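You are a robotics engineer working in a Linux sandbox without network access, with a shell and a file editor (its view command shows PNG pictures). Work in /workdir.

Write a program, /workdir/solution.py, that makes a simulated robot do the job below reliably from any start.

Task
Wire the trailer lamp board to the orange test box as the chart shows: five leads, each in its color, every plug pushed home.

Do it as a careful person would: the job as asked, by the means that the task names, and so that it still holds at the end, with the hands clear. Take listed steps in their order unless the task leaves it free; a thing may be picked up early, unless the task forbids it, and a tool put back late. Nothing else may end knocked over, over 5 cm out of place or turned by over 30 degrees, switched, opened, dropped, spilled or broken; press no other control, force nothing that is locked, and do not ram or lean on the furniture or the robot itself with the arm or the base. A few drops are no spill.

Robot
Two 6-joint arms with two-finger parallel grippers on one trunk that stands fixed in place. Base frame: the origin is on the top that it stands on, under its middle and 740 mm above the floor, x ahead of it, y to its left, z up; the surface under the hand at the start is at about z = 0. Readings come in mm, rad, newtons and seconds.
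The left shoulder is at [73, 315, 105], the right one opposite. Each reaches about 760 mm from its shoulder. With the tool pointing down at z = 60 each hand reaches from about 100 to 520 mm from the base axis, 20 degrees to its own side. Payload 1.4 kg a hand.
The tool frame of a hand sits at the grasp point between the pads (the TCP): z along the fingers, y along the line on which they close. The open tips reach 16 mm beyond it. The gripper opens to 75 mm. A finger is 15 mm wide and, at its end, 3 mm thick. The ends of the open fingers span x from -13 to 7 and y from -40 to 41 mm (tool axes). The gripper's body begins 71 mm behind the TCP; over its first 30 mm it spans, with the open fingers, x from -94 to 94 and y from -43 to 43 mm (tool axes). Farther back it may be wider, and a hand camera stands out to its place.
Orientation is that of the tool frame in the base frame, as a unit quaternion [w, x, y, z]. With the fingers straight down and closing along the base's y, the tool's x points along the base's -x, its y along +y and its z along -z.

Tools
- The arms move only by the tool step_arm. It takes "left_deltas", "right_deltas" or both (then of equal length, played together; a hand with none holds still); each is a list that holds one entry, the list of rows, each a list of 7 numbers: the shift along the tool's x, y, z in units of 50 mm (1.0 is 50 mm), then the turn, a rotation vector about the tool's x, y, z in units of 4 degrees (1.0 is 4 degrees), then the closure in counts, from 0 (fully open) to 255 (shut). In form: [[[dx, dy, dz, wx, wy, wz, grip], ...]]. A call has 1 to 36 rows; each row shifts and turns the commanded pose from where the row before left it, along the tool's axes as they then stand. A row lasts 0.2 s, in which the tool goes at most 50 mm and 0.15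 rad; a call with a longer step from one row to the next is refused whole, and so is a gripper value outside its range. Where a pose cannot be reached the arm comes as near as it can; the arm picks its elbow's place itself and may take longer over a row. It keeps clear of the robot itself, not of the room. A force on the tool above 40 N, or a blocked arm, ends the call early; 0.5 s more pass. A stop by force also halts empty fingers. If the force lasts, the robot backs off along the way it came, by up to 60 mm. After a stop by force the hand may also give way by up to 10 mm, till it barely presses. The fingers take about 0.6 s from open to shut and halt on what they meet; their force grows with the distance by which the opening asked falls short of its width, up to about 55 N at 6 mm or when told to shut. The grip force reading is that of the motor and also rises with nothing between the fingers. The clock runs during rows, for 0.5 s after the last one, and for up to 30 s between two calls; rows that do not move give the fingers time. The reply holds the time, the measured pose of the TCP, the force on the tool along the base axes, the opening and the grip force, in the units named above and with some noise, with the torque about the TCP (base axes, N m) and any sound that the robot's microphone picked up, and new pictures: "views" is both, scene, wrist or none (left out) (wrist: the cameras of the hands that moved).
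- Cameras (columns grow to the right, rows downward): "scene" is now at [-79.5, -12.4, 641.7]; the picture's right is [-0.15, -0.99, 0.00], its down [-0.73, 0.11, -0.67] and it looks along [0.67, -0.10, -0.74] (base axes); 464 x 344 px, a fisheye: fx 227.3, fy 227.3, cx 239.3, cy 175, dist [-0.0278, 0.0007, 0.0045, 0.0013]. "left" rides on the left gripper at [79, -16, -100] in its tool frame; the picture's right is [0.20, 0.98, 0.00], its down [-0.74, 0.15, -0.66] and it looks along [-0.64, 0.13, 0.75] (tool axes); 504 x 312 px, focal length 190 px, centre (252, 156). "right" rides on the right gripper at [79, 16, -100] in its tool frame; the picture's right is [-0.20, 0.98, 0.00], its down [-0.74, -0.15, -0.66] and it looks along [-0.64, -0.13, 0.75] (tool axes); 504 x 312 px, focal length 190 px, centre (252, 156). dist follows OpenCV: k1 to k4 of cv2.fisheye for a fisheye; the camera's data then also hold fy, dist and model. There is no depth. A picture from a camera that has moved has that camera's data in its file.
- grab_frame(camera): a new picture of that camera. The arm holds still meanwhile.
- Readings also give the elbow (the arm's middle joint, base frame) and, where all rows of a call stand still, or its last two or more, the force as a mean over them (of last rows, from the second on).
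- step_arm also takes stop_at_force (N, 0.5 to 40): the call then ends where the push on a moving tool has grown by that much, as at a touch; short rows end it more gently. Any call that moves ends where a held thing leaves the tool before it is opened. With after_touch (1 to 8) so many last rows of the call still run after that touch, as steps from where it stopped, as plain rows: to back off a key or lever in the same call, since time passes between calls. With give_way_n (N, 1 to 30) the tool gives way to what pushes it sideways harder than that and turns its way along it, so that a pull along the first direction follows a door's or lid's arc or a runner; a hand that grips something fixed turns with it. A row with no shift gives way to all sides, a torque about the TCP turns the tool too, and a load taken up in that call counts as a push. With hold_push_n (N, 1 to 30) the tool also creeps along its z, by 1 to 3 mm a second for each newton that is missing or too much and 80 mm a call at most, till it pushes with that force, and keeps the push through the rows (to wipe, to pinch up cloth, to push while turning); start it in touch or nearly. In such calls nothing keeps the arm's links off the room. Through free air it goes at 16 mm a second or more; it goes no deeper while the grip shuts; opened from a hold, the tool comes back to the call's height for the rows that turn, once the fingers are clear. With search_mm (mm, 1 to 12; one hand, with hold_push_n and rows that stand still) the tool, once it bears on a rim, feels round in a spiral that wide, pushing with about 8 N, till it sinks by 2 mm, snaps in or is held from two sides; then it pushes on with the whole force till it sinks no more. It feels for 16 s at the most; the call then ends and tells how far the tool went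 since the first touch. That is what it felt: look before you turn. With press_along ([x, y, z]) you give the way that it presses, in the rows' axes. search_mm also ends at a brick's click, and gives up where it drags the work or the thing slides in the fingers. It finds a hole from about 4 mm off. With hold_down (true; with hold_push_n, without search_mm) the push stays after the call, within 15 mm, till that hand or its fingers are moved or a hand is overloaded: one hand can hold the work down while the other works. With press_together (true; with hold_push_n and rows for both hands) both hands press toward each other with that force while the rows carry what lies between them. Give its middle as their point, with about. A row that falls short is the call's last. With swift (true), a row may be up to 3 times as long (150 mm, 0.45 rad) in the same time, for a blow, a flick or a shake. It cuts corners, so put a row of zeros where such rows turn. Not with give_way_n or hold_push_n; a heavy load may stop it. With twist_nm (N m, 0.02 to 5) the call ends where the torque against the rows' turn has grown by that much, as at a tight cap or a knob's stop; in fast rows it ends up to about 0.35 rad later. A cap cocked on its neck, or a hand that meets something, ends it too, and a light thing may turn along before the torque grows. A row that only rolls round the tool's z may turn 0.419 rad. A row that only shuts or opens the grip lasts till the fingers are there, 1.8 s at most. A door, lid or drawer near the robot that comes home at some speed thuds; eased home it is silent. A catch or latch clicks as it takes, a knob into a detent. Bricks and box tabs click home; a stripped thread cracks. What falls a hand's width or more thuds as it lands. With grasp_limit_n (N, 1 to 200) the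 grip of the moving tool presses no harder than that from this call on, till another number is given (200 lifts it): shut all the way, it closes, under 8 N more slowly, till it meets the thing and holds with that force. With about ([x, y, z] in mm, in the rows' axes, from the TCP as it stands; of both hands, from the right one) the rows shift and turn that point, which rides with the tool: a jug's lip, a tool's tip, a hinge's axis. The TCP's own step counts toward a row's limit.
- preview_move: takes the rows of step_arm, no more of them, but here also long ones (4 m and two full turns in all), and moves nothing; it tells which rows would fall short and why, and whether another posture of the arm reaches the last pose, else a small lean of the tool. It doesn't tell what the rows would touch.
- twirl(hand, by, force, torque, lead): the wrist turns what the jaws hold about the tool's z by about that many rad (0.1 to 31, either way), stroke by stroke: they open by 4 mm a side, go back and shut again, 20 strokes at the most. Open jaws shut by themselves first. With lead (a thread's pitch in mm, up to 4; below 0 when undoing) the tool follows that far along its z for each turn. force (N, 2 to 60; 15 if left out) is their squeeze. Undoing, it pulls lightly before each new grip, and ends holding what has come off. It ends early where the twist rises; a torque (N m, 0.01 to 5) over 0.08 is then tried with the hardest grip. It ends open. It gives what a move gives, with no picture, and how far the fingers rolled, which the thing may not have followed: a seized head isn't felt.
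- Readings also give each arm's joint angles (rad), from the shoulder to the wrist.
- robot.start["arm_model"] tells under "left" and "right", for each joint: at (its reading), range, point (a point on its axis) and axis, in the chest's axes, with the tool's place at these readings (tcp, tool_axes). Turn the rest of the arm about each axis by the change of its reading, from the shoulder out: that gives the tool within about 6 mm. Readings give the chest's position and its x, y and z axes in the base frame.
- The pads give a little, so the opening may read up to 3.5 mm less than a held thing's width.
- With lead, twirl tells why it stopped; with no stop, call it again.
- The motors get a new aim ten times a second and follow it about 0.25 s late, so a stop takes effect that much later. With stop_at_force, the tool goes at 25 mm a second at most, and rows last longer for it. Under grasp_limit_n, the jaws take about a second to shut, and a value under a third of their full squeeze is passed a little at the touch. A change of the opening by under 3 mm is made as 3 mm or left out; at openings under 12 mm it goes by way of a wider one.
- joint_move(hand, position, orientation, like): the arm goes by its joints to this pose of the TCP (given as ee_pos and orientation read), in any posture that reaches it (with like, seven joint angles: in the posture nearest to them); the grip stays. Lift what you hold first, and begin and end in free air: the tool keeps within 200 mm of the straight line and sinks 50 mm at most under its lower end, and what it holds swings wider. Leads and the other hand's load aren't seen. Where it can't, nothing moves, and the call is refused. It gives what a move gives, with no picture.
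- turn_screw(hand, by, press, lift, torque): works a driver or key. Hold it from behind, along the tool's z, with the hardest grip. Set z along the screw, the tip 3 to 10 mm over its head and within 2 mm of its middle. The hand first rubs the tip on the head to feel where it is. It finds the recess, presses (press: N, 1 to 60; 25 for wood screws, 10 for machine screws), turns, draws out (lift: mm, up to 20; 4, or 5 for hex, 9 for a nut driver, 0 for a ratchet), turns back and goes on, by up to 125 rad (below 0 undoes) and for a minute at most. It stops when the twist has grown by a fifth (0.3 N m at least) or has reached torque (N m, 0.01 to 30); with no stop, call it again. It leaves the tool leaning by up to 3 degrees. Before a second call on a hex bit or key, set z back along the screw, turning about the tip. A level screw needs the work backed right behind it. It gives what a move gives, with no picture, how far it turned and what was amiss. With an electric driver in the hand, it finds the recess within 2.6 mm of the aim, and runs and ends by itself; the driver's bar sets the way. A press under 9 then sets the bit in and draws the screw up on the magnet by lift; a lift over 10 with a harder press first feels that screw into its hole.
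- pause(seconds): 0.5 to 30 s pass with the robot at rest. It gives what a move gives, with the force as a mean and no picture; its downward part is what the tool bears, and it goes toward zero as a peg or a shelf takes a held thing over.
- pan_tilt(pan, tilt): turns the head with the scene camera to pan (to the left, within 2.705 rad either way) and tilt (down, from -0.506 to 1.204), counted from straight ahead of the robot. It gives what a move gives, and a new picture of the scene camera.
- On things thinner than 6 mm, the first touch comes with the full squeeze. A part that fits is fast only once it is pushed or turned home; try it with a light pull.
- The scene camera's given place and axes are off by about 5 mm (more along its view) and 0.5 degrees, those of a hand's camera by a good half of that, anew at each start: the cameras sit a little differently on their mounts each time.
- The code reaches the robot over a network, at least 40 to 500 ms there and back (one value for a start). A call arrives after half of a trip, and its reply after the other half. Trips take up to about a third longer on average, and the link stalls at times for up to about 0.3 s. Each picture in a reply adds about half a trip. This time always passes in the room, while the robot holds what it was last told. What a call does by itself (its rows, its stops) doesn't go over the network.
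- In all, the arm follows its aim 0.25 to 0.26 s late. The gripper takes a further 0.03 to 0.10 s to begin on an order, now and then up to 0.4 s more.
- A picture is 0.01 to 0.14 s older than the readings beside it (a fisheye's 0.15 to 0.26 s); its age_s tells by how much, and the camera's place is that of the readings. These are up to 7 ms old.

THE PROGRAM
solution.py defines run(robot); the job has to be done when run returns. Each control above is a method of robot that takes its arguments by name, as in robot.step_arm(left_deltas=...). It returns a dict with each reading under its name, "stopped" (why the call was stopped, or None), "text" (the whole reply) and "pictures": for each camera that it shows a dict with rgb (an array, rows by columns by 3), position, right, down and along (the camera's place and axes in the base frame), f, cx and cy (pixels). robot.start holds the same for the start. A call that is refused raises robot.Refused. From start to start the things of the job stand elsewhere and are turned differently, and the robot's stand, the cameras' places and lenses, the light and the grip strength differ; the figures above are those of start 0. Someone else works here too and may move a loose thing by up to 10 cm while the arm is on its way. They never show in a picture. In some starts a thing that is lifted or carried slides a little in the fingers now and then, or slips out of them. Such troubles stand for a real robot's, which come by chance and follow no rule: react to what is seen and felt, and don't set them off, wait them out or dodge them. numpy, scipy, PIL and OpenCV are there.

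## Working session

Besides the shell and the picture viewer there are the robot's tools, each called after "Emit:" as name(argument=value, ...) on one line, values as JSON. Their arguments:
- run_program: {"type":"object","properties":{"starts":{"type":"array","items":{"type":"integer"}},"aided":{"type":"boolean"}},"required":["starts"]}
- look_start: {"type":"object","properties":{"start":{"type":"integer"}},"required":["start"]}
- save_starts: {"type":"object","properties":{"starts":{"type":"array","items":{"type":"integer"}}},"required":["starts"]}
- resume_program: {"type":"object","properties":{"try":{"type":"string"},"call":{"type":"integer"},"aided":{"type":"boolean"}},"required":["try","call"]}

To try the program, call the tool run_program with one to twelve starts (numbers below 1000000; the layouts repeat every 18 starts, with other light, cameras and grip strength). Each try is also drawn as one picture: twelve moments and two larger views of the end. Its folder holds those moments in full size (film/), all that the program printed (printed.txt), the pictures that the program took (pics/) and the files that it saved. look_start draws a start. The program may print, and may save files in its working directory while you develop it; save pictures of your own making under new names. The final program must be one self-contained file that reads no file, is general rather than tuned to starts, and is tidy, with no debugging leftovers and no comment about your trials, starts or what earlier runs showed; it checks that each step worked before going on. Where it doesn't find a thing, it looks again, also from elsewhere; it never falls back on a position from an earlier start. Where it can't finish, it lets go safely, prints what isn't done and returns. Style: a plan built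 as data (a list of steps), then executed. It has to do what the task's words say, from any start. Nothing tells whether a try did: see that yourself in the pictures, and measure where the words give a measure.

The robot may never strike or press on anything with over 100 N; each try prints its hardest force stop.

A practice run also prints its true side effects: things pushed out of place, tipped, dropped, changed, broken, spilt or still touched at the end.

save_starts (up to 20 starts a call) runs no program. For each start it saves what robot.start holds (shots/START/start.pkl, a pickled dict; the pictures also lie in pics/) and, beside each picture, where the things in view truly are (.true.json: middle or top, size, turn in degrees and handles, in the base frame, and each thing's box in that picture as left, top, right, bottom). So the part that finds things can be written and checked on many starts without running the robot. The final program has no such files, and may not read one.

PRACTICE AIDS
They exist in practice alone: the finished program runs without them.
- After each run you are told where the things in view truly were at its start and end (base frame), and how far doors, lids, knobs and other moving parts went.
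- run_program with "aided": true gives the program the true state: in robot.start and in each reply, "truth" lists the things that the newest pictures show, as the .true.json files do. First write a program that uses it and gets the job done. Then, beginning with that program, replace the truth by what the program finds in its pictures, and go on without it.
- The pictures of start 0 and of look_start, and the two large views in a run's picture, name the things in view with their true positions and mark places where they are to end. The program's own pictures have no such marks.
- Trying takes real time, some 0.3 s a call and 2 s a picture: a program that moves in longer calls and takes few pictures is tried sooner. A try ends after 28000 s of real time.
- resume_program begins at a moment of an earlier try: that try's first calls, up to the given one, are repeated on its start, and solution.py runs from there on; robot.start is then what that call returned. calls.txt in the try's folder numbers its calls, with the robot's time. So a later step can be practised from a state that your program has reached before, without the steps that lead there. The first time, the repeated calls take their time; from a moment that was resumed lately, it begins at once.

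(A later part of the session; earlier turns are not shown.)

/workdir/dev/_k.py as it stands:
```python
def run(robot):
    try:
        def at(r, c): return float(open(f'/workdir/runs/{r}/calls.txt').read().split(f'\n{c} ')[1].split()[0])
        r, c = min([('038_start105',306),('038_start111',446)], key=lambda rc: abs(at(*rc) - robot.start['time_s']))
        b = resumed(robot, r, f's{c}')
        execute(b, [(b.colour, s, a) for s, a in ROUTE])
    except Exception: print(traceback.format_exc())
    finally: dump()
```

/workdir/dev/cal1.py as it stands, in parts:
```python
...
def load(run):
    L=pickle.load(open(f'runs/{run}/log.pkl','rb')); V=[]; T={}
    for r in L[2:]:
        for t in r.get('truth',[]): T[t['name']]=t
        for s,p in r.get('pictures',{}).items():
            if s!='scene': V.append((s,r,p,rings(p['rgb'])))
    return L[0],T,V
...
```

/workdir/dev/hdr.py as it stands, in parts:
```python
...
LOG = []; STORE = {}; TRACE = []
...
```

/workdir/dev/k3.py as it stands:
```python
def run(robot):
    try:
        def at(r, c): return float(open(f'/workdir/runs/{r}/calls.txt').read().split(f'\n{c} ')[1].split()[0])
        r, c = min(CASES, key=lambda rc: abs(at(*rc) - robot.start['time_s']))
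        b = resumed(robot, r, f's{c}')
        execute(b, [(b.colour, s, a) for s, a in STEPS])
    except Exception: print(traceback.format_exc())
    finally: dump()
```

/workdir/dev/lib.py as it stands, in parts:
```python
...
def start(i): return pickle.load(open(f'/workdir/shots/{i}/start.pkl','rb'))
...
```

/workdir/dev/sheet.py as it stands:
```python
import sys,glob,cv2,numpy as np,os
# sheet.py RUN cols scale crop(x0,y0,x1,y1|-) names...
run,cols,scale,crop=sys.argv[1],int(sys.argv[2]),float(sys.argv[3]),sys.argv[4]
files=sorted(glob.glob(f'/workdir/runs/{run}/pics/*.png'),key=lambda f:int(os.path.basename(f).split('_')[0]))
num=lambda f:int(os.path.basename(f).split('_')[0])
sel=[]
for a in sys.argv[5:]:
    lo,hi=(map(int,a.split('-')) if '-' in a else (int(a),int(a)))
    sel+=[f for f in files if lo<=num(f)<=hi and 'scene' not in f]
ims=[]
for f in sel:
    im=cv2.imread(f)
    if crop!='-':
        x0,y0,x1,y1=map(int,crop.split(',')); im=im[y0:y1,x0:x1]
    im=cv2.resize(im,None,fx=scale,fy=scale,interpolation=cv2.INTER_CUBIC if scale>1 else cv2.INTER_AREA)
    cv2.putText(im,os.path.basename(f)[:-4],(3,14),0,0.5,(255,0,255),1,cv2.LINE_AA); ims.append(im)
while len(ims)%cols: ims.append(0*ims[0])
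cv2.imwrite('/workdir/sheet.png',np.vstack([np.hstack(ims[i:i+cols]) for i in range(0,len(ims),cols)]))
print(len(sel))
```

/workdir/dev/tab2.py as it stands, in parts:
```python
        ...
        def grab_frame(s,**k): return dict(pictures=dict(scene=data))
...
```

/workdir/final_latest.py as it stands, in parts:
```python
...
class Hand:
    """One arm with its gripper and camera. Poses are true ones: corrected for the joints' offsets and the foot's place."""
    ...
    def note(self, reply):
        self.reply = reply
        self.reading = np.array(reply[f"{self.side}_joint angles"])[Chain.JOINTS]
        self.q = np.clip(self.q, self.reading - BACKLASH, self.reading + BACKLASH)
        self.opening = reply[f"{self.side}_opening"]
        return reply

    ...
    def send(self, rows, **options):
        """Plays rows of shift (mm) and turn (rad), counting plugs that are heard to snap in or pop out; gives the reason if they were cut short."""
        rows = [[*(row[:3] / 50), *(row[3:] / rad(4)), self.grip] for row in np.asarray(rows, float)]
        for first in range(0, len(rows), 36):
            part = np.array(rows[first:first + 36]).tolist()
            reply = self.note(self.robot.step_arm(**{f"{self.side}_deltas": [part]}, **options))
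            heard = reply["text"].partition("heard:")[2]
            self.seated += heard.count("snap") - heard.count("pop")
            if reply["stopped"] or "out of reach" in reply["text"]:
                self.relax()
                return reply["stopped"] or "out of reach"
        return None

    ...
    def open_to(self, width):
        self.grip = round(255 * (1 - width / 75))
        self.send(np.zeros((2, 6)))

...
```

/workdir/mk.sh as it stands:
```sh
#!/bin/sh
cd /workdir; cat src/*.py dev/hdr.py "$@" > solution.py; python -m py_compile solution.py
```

View /workdir/s1.png

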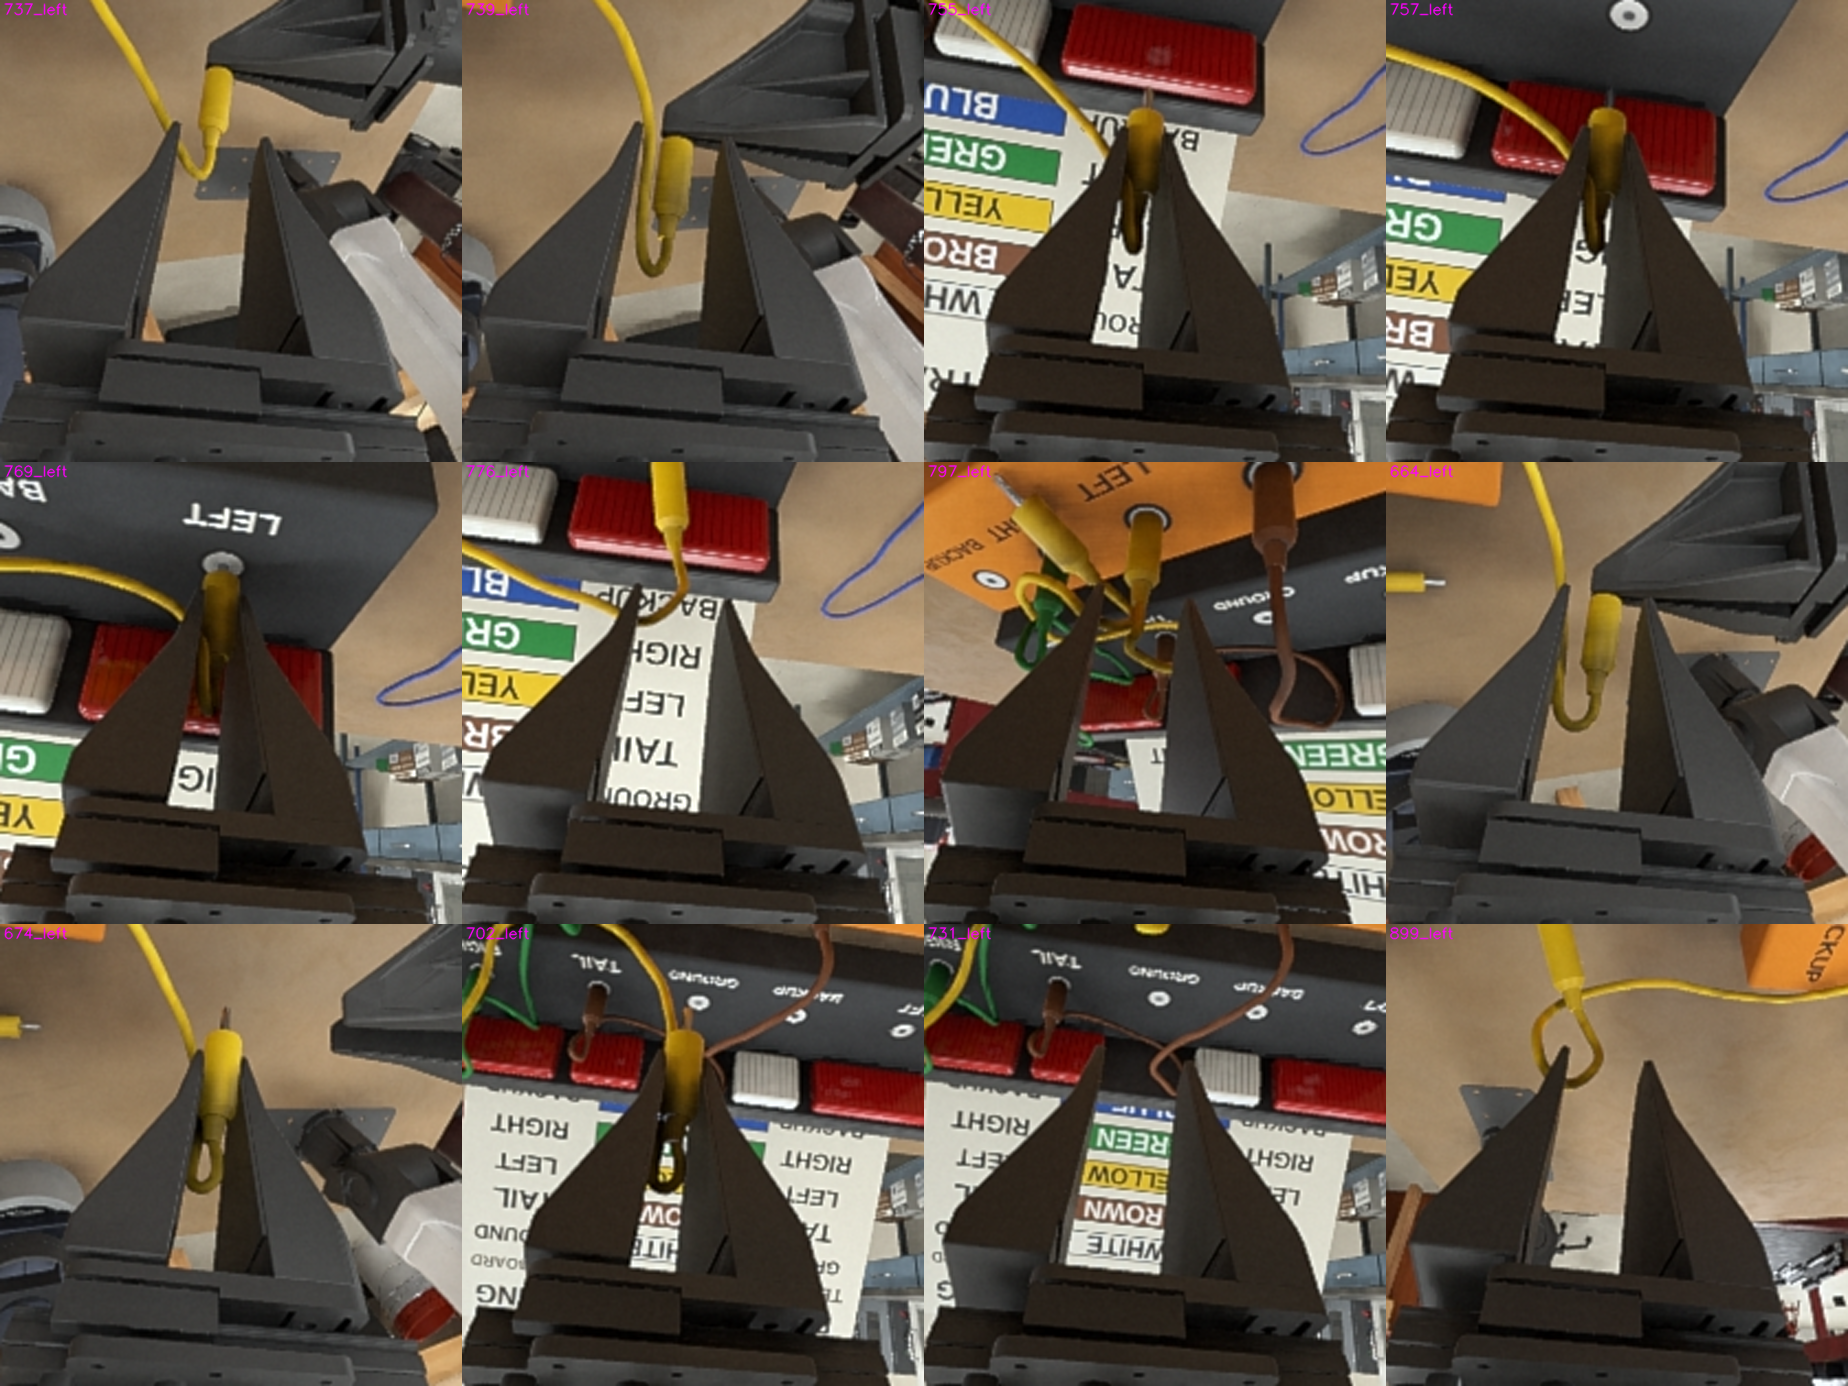

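View /workdir/s2.png

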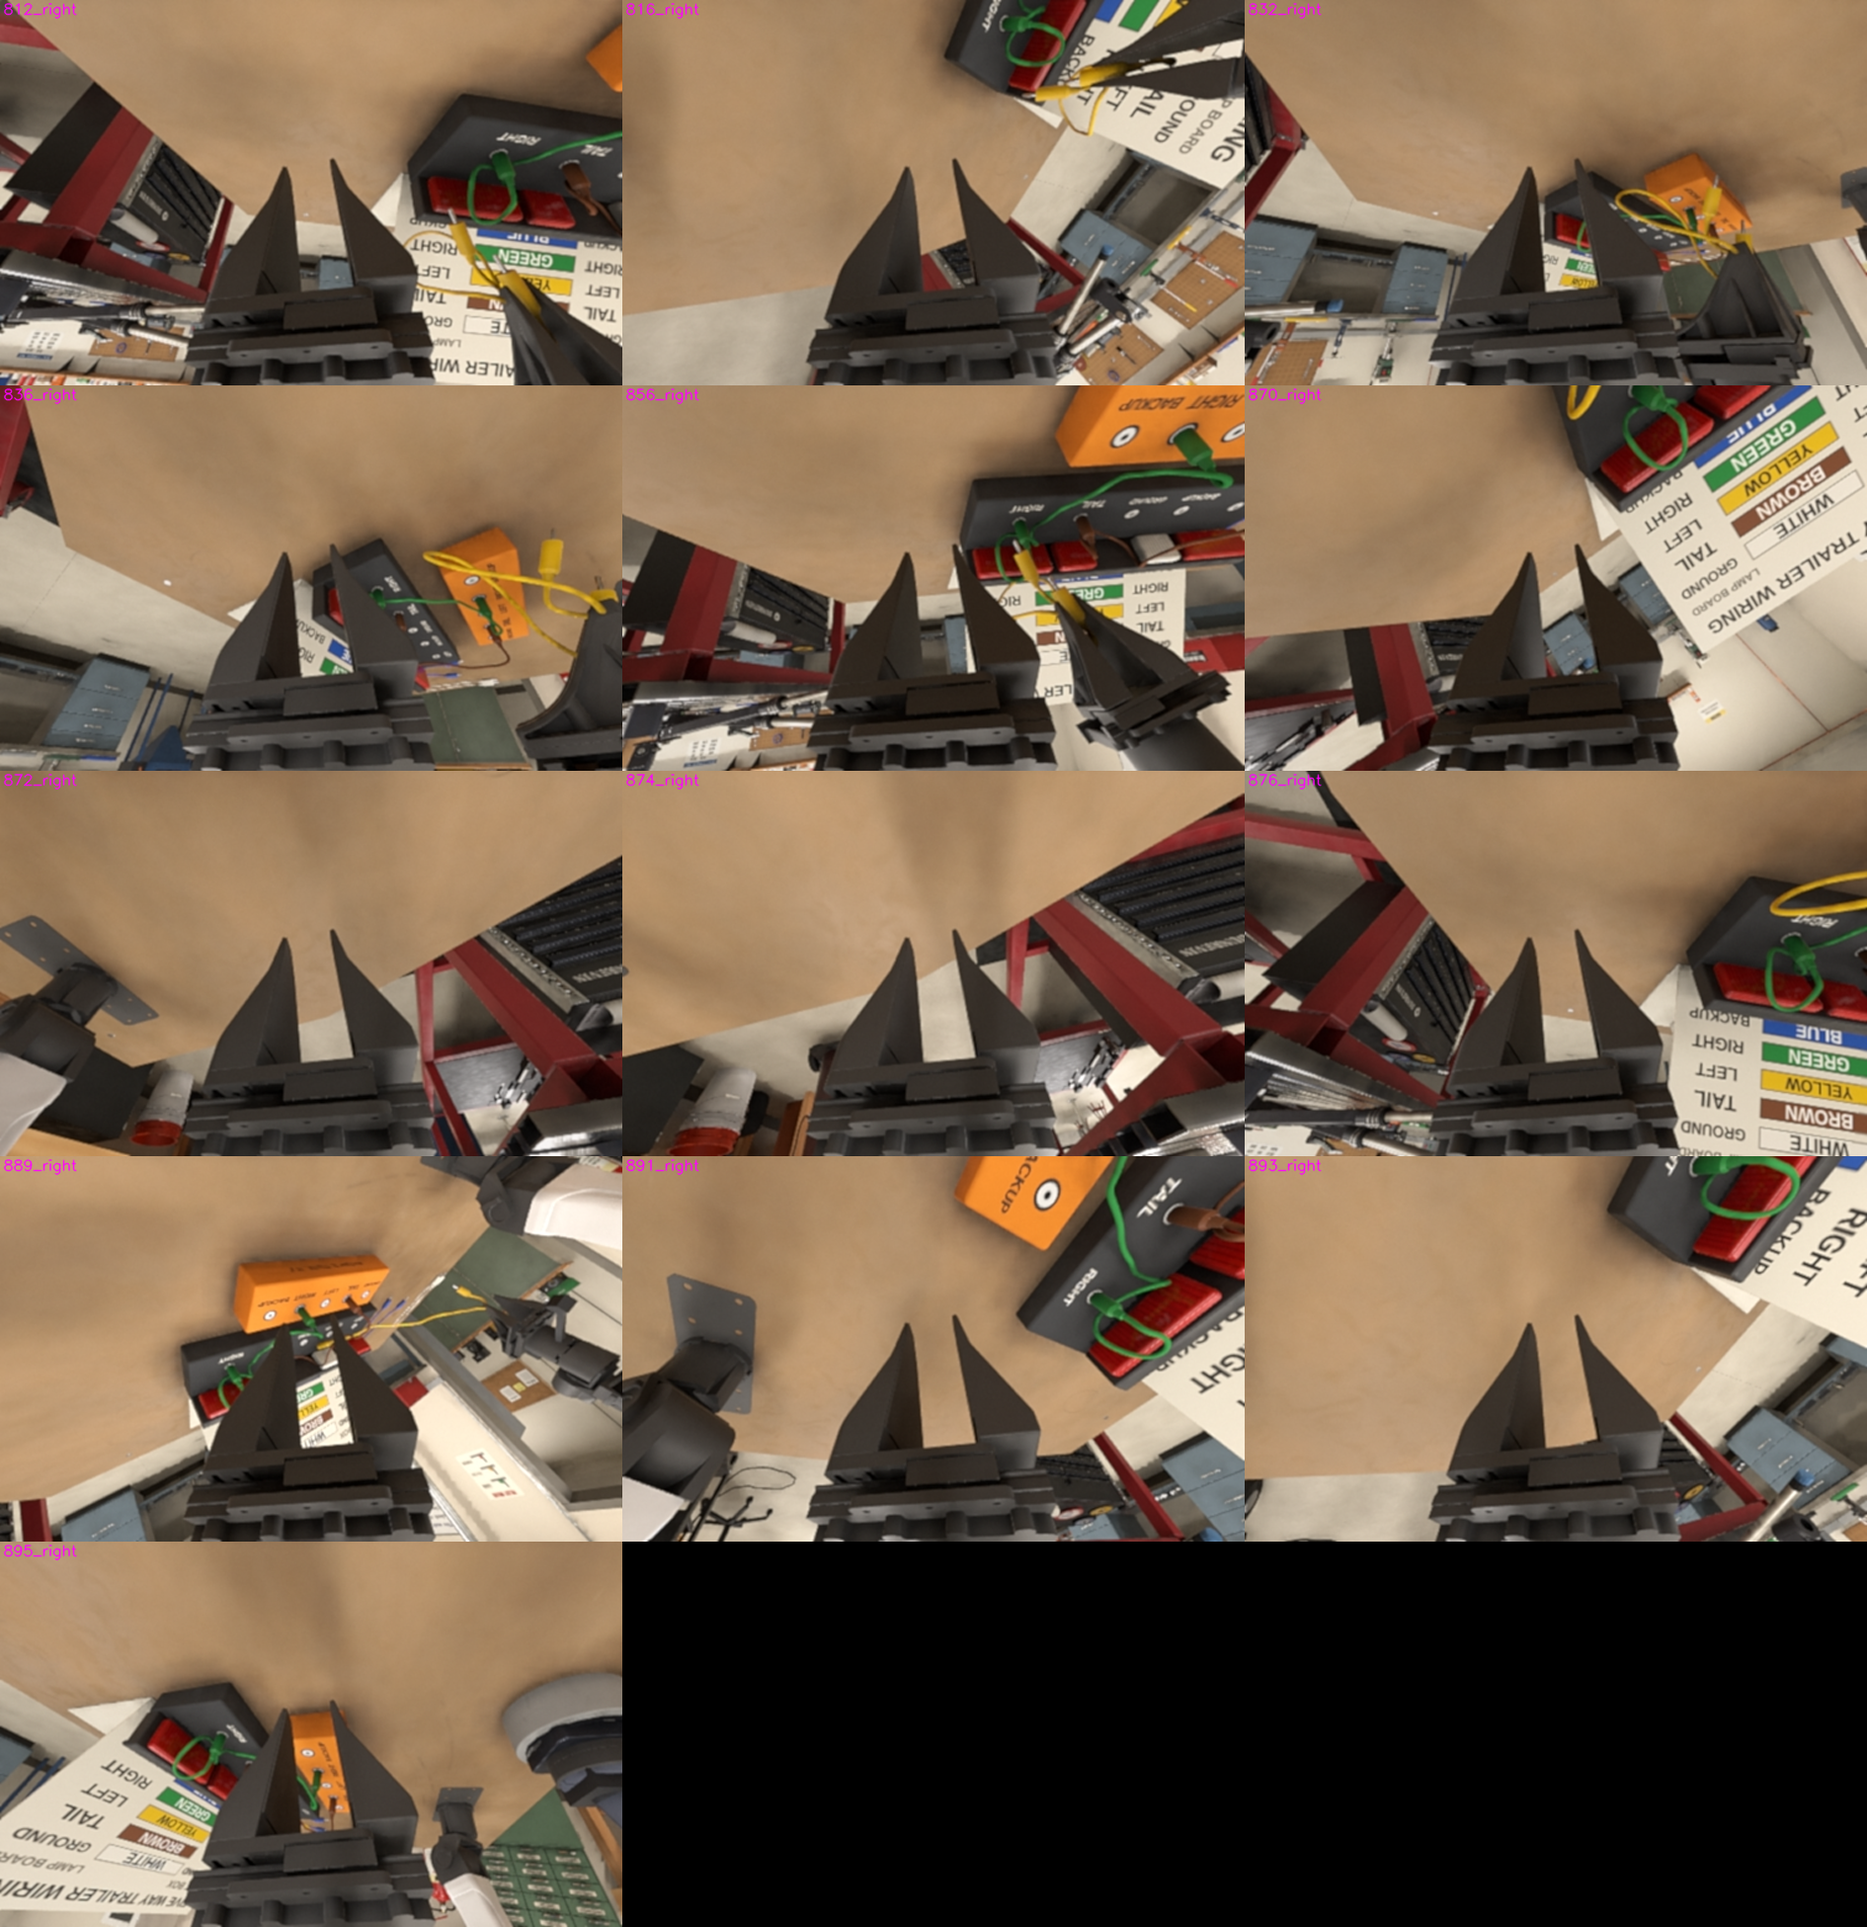

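```bash
cd /workdir; grep -n 'joint_move\|pause' runs/046_start137/calls.txt | cut -d: -f2 | tr '\n' ';'; echo; sed -n 600,690p runs/046_start137/calls.txt | tr '\n' ';' | sed 's/step_arm//g'; echo; python dev/sheet.py 046_start137 6 0.6 - 899-1194; cp sheet.png s1.png; python dev/sheet.py 046_start137 6 0.6 - 1635-1848;  cp sheet.png s2.png
```

```text
1 0.8 s joint_move;2 1.5 s joint_move;8 12.9 s pause;85 211.2 s pause;132 345.6 s pause;153 428.8 s pause;172 490.7 s pause;192 554.9 s pause;251 726.2 s pause;403 1097.2 s pause;425 1155.9 s pause;563 1464.3 s joint_move;566 1470.4 s joint_move;570 1485.8 s pause;619 1630.0 s pause;682 1765.3 s joint_move;742 1908.7 s pause;761 1963.1 s pause;781 2026.7 s pause;800 2088.1 s pause;875 2326.6 s pause;899 2388.7 s joint_move;1054 2845.7 s joint_move;1092 2921.6 s joint_move;1108 2955.6 s joint_move;1147 3048.2 s pause;1194 3181.6 s pause;1402 3611.0 s pause;1447 3747.0 s pause;1695 4474.1 s joint_move;1934 5243.2 s pause;1980 5336.1 s pause;2026 5501.4 s pause;2046 5570.5 s pause;2115 5715.0 s joint_move;2137 5788.0 s pause;2265 6088.3 s joint_move;
600 1584.6 s ;601 1586.4 s ;602 1587.2 s ;603 1589.9 s ;604 1590.7 s ;605 1592.6 s ;606 1593.8 s ;607 1595.0 s ;608 1595.9 s ;609 1596.9 s ;610 1598.1 s ;611 1599.2 s ;612 1601.4 s ;613 1602.2 s ;614 1610.2 s ;615 1611.8 s ;616 1619.5 s ;617 1623.1 s ;618 1627.5 s ;619 1630.0 s pause;620 1638.0 s ;621 1642.2 s ;622 1645.5 s ;623 1646.3 s ;624 1648.1 s ;625 1651.7 s ;626 1652.5 s ;627 1654.2 s ;628 1655.0 s ;629 1656.0 s ;630 1657.3 s ;631 1658.3 s ;632 1659.2 s ;633 1660.2 s ;634 1662.8 s ;635 1663.9 s ;636 1666.5 s ;637 1673.4 s ;638 1676.3 s ;639 1679.7 s ;640 1682.7 s ;641 1683.5 s ;642 1687.1 s ;643 1687.9 s ;644 1690.2 s ;645 1691.0 s ;646 1693.0 s ;647 1694.0 s ;648 1695.0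 s ;649 1696.0 s ;650 1698.1 s ;651 1698.9 s ;652 1700.3 s ;653 1701.3 s ;654 1702.3 s ;655 1703.2 s ;656 1706.4 s ;657 1707.2 s ;658 1708.8 s ;659 1709.8 s ;660 1712.9 s ;661 1713.7 s ;662 1716.1 s ;663 1719.1 s ;664 1720.5 s ;665 1724.2 s ;666 1725.4 s ;667 1727.0 s ;668 1729.5 s ;669 1730.3 s ;670 1740.5 s ;671 1744.4 s ;672 1745.4 s ;673 1753.2 s ;674 1755.0 s ;675 1755.7 s ;676 1758.3 s ;677 1759.1 s ;678 1760.9 s ;679 1762.1 s ;680 1763.3 s ;681 1764.5 s ;682 1765.3 s joint_move;683 1766.1 s ;684 1766.8 s ;685 1767.8 s ;686 1769.4 s ;687 1771.6 s ;688 1783.8 s ;689 1785.1 s ;690 1793.1 s ;
71
72
```

View /workdir/s1.png

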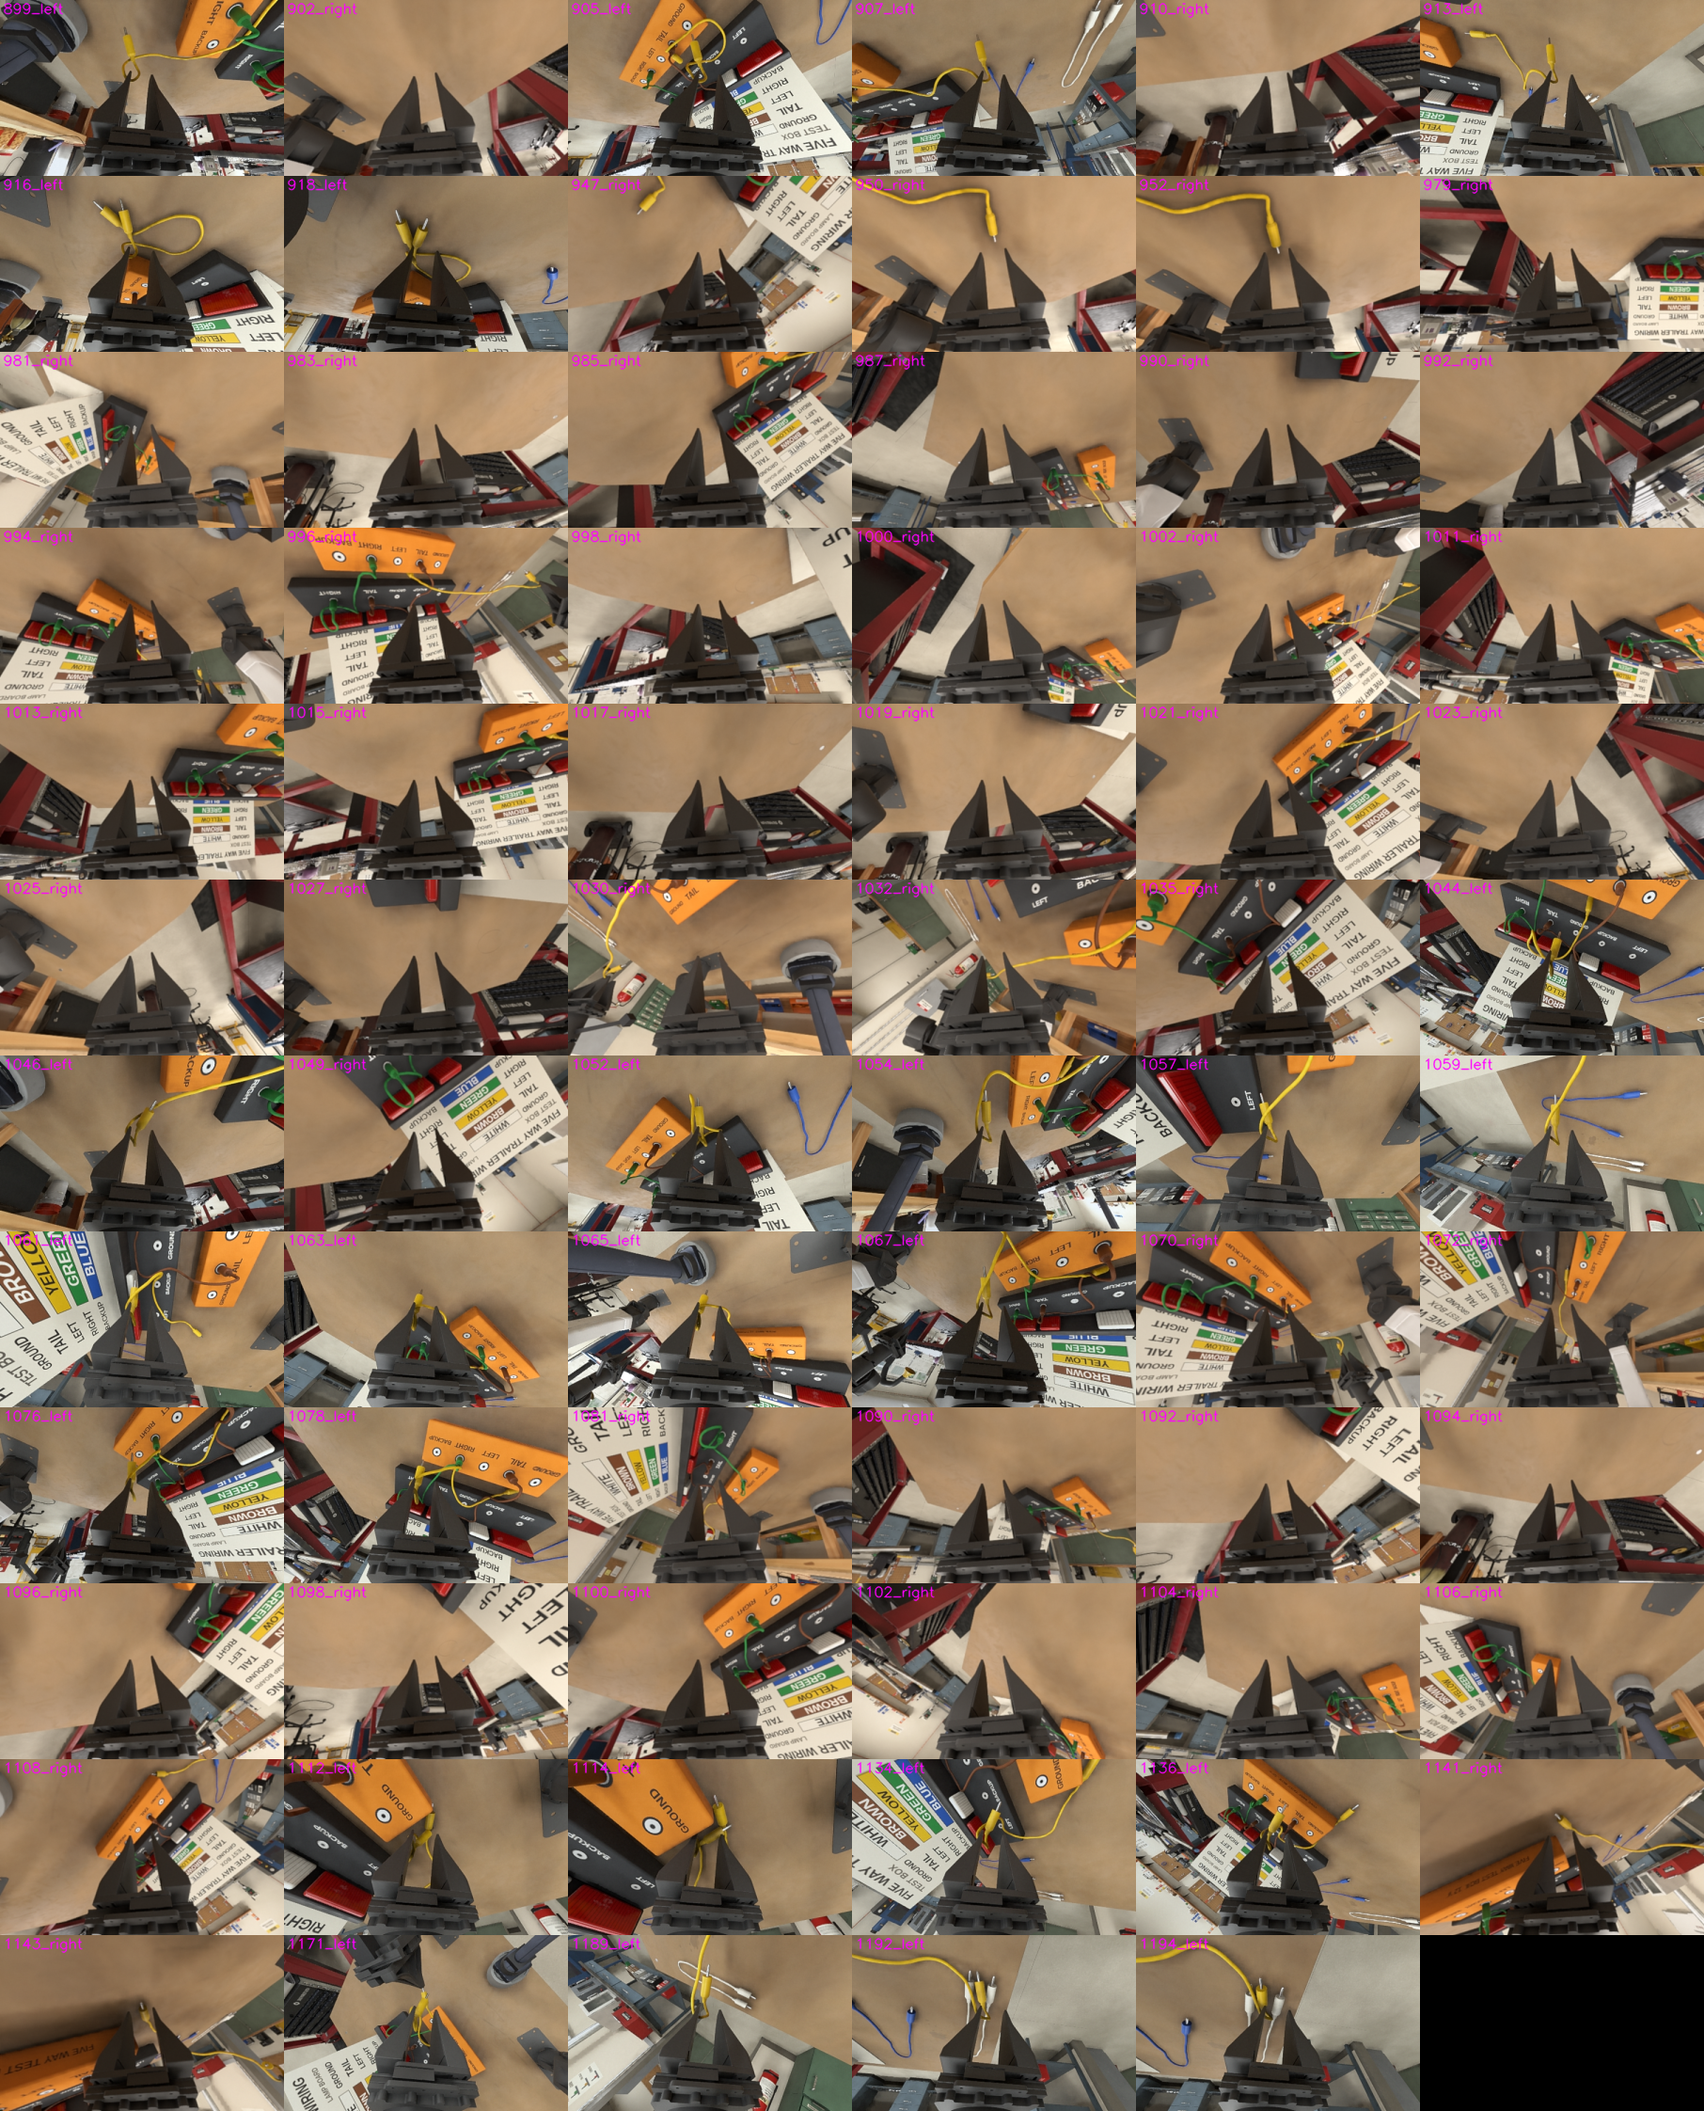

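View /workdir/s2.png

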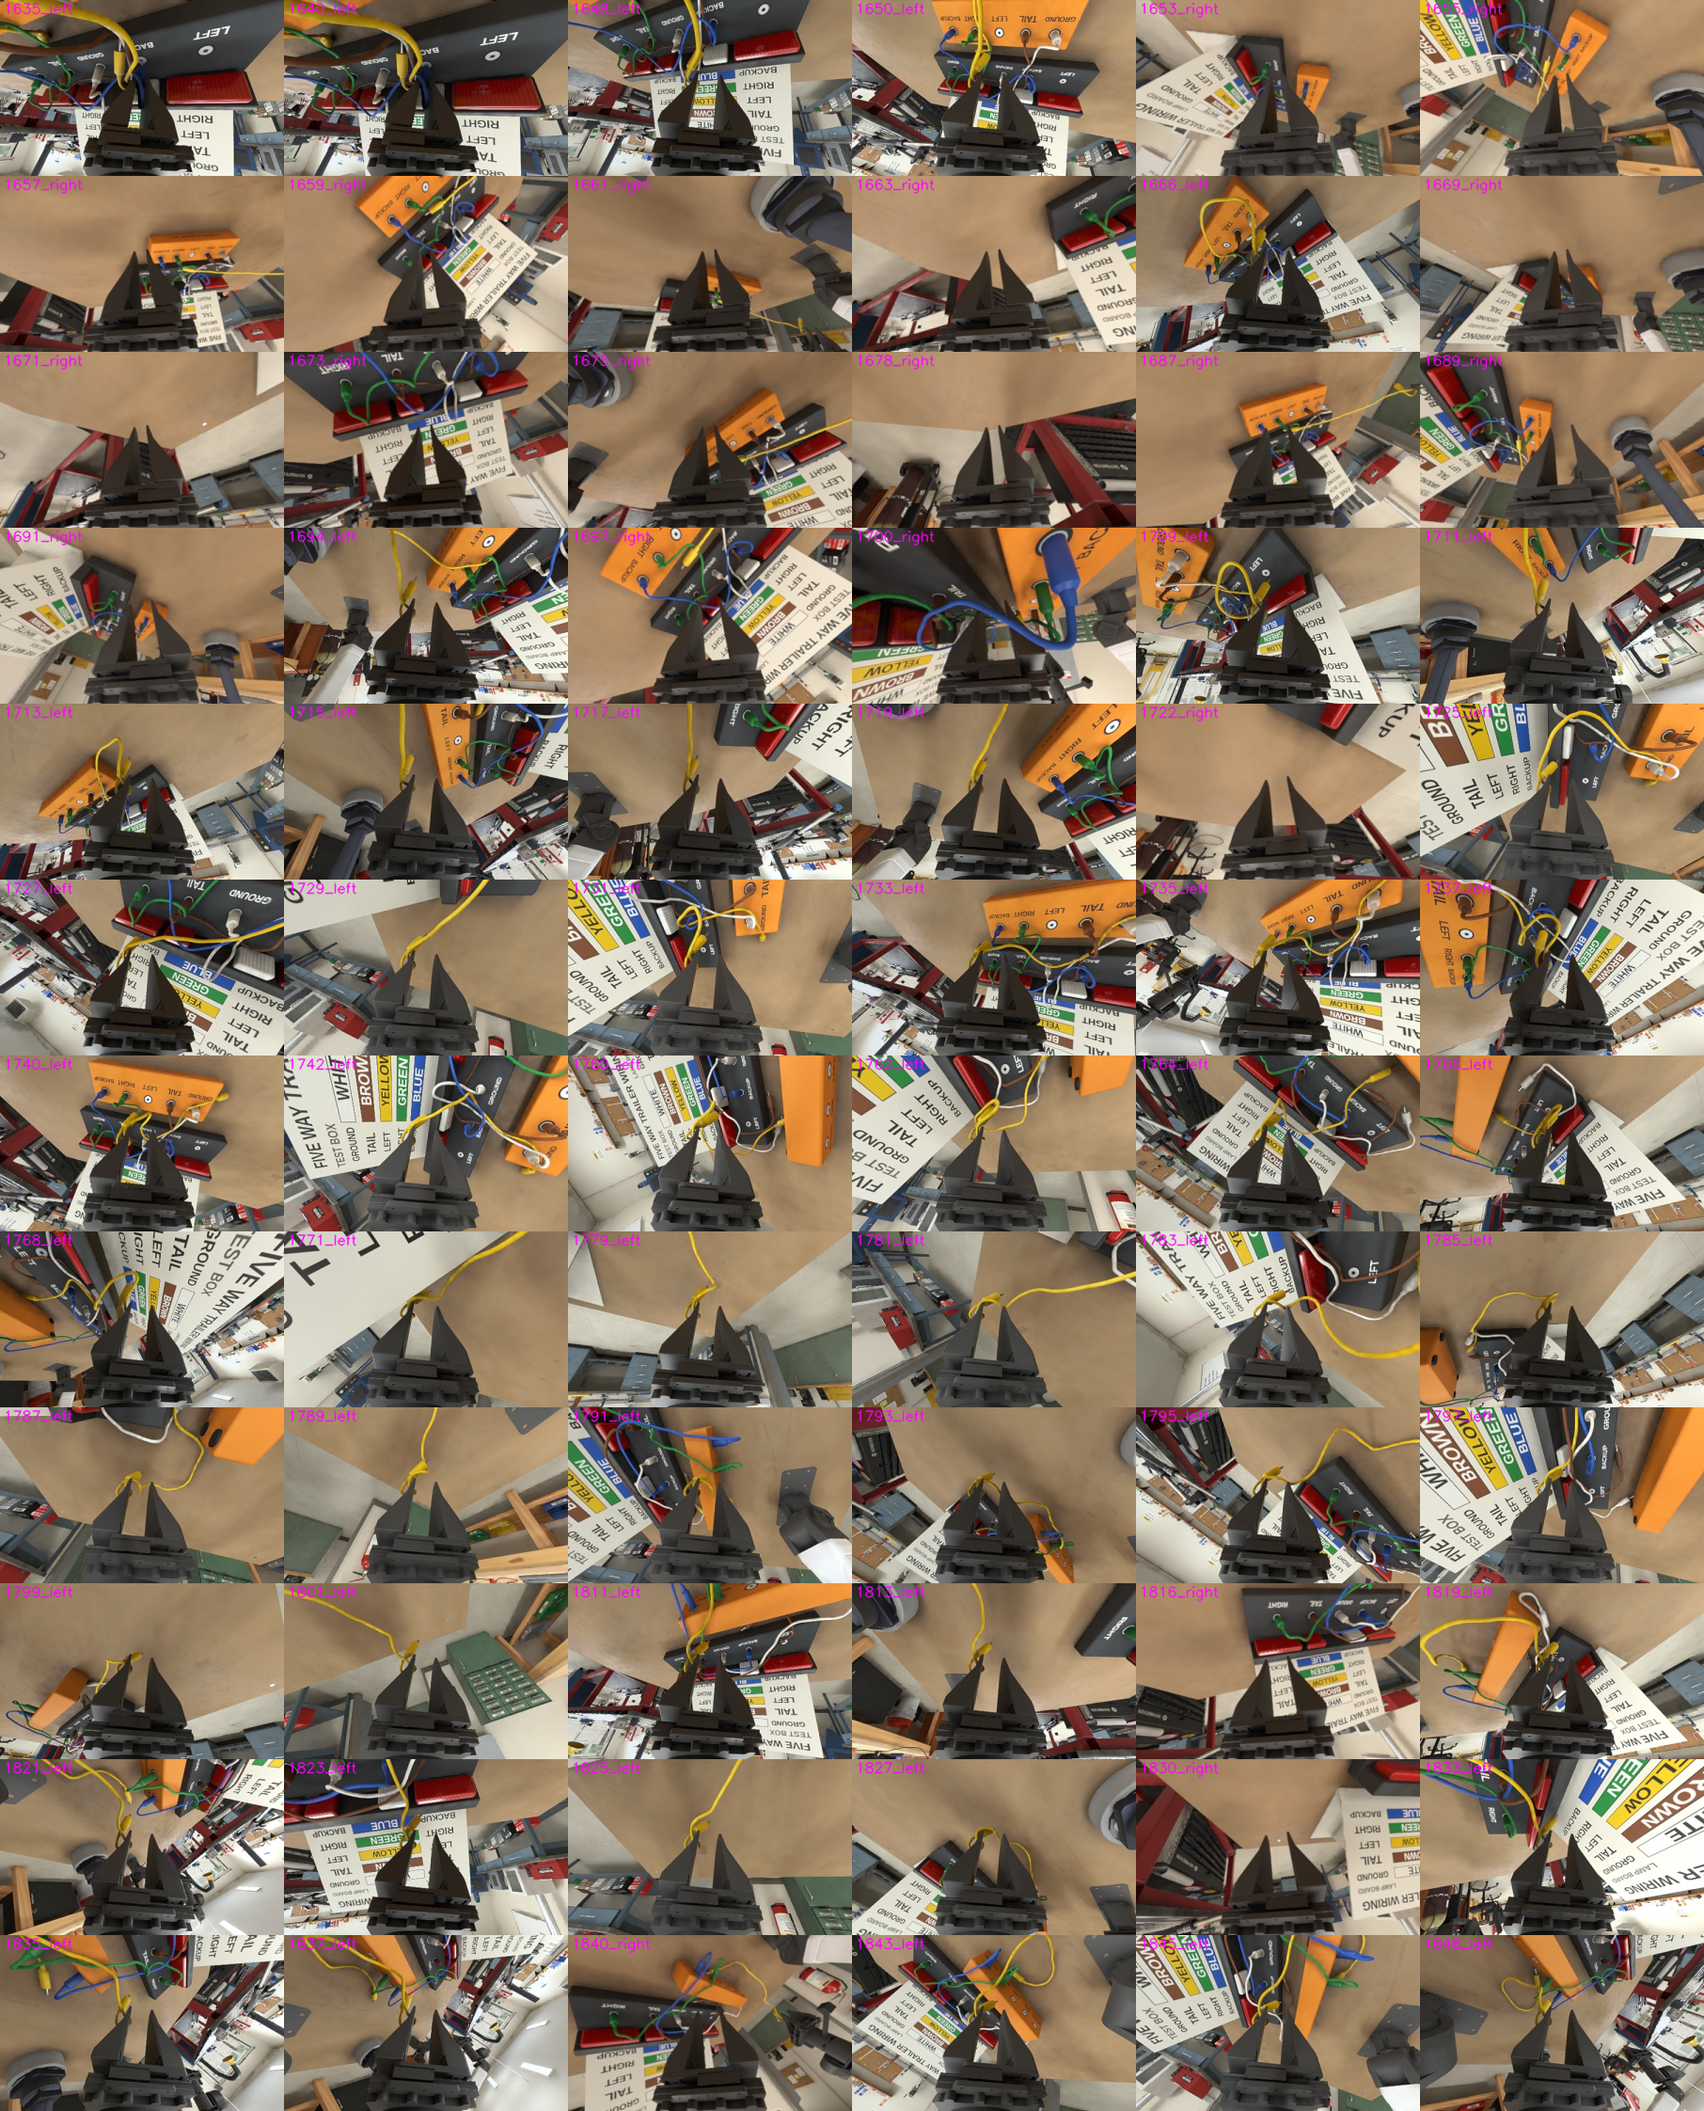

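```bash
cd /workdir; python - <<'E'
import glob,re,numpy as np
for run in ('038','039','043'):
    v=[];pushes=[];ease=[]
    for f in sorted(glob.glob(f'runs/{run}_*/out.txt')):
        step=None
        for l in open(f):
            if 'STEP' in l: step=l.split()[-2]
            if 'closed' in l and step=='hand_over': v.append(float(l.split()[-1]))
            if 'eased' in l: ease.append(float(re.findall(r'-?\d+\.?\d*',l)[-1]))
    print(run,len(v),np.unique(np.round(v,1),return_counts=True)); print(np.percentile(ease,[0,2,10,50,90,98,100]))
E
grep -h -A12 'STEP.*hand_over' runs/043_start127/out.txt | head -40; cat dev/res.sh res.sh 2>/dev/null | head -30
```

```text
038 131 (array([ 0. , 11.4, 11.5, 11.6, 11.7, 11.8, 11.9, 12.2, 12.3, 12.5, 12.9]), array([ 9,  8, 14, 38, 24, 15, 18,  2,  1,  1,  1]))
[-26.    -17.27  -16.5   -16.1   -15.5   -14.546  -6.3  ]
039 130 (array([11.4, 11.5, 11.6, 11.7, 11.8, 11.9, 12. , 12.2, 12.4, 12.5]), array([ 5, 21, 18, 36, 33,  9,  2,  2,  3,  1]))
[-17.1   -17.1   -16.73  -16.1   -15.5   -14.294  51.1  ]
043 122 (array([11.5, 11.6, 11.7, 11.8, 11.9, 12. , 12.2, 12.4, 12.5]), array([33, 13, 14, 50,  6,  2,  2,  1,  1]))
[-18.    -17.286 -16.7   -16.15  -15.5   -14.938 -14.8  ]
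[94] STEP green (None, 'pin', 0) hand_over 163
[94]    meet 115 cost [10.2 10.2 10.6 10.6] [214. -14. 178.] roll 32.0 pin [-0.5 -0.8 -0.2] giver [ 0.1  0.7 -0.7] taker [-0.3 -0.7 -0.6]
[98]    seen 0.95 [-2.4 -0.6  0.3] [ 0.6 -0.5  0. ]
[100]    seen 0.97 [-2.2 -0.5  0.1] [ 0.3 -0.5  0. ]
[102]    settle [2.2 1.1] 
[103]    closed 11.8
[106]    hold left score 0.76 off [-0.1  0.3  0. ] angle [25.3 25.1] 11.8
[108] STEP green ('back', None, 0) take_other_end 285
[109]    laying 6.8 [ 315. -240.] 86.0 [331.  11. 107.] 115.0
[115] found green views 1 costs [8.8]
[115] pick green right pin [ 391.7 -185.8    6.5] [-0.5 -0.9] angle 115.0 tilt 0.0
[118]    seen 0.79 [ 0.   0.7 -0.4]
[120]    seen 0.71 [0.  0.4 1.7]
--
[188] STEP green (None, 'pin', 1) hand_over 508
[188]    meet -90 cost [1.7 1.8 1.5 1.7] [212. -64. 185.] roll 95.0 pin [ 0.5 -0.3 -0.8] giver [-0.1  0.9 -0.5] taker [ 0.1 -0.4 -0.9]
[195]    seen 0.84 [-0.  -0.1  2.7] [-0.  -0.8 -0. ]
[197]    seen 0.76 [-0.4  1.2  1.2] [ 0.8 -0.8 -0. ]
[202]    settle [2.3 1.2 1.9 1.6 0.8] 
[203]    closed 11.8
[206]    hold left score 0.58 off [-1.2  0.2 -0.9] angle [24.4 24.7] 11.8
[208] STEP green ('back', None, 1) insert 554
[208]    insertion cost 4.1 turn -15.0 outward -43.0 100
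[211]    socket [ 2.  -0.3] 1.0 1
[213]    socket [ 1.5 -0.5] 1.0 1
[215]    socket [-2.3  0.7] 1.0 1
[216]    faults 0.19 100
--
[255] STEP brown (None, 'pin', 0) hand_over 642
[255]    meet 115 cost [10.9 10.4 10.4 10.3] [189.  -7. 181.] roll 40.0 pin [-0.6 -0.8 -0.3] giver [ 0.1  0.8 -0.6] taker [-0.4 -0.6 -0.7]
[259]    seen 1.15 [-2.3 -0.6  2.1] [ 0.1  0.3 -0. ]
[261]    seen 1.1 [-3.1 -0.9  2.1] [-0.2 -0.8  0. ]
[264]    settle [1.8 1.6 0.5] 
[265]    closed 11.8
[268]    hold left score 0.87 off [-0.5  0.2 -0.1] angle [24.9 25. ] 11.8
[270] STEP brown ('back', None, 0) take_other_end 719
[271]    laying 7.2 [ 333. -305.] 109.0 [253. -67. 111.] 115.0
[277] found brown views 1 costs [1.7]
[277] pick brown right pin [ 387.8 -251.9    6.5] [ 0.3 -1. ] angle -90.0 tilt 0.0
[280]    seen 1.03 [ 0.  -1.2 -0.9]
#!/bin/sh
# usage: res.sh "[('RUN',CALL),...]" 'steps expression'
cd /workdir; sed "s/CASES/$1/; s/STEPS/$2/" dev/k3.py > dev/_k.py; ./mk.sh dev/_k.py
```

Emit:
save_starts(starts=[137])

```text
shots/137: start.pkl, pics/000_scene.true.json, pics/000_right.true.json, pics/000_left.true.json
```

```bash
cd /workdir; cat > dev/k6.py <<'E'
def job(robot):
    now = robot.start
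    first = pickle.load(open('/workdir/shots/137/start.pkl', 'rb'))
    robot.start = first
    relax = Hand.relax; Hand.relax = lambda s: None
    L, R = Hand(robot, 'left'), Hand(robot, 'right'); Hand.relax = relax
    for h in (L, R): h.note(now)
    L.grip = round(255 * (1 - 26 / 75)); R.grip = 255
    def rep(tag):
        print(tag, L.opening, L.reply['left_gripper_force'], L.reply['left_ft_force'], L.reply['right_ft_force'], round(L.reply['time_s'], 1))
    def snap(tag):
        for c in ('left', 'right'):
            cv2.imwrite(f'x_{len(LOG):03d}_{tag}_{c}.png', robot.grab_frame(camera=c)['pictures'][c]['rgb'][..., ::-1])
    def shut(limit):
        L.grip = 255; L.send(np.zeros((2, 6)), grasp_limit_n=limit); rep(f'limit {limit}')
    def move(x, z):
        L.send([[x / 3, 0, z / 3, 0, 0, 0]] * 3 + [[0] * 6] * 2)
    rep('begin'); snap('begin')
    shut(5); L.send(np.zeros((3, 6))); rep('wait'); snap('five')
    shut(9); snap('nine')
    L.open_to(26); rep('open'); snap('open')
    move(20, -8); L.open_to(18); rep('narrow'); snap('narrow')
    move(-20, 8); snap('in')
    shut(5); snap('five')
    shut(9); shut(200); snap('full')
    L.open_to(26); rep('open'); snap('open')
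    shut(9); shut(200); L.open_to(26); shut(15); shut(200)
E
./mk.sh dev/k6.py
```

```text
(no output)
```

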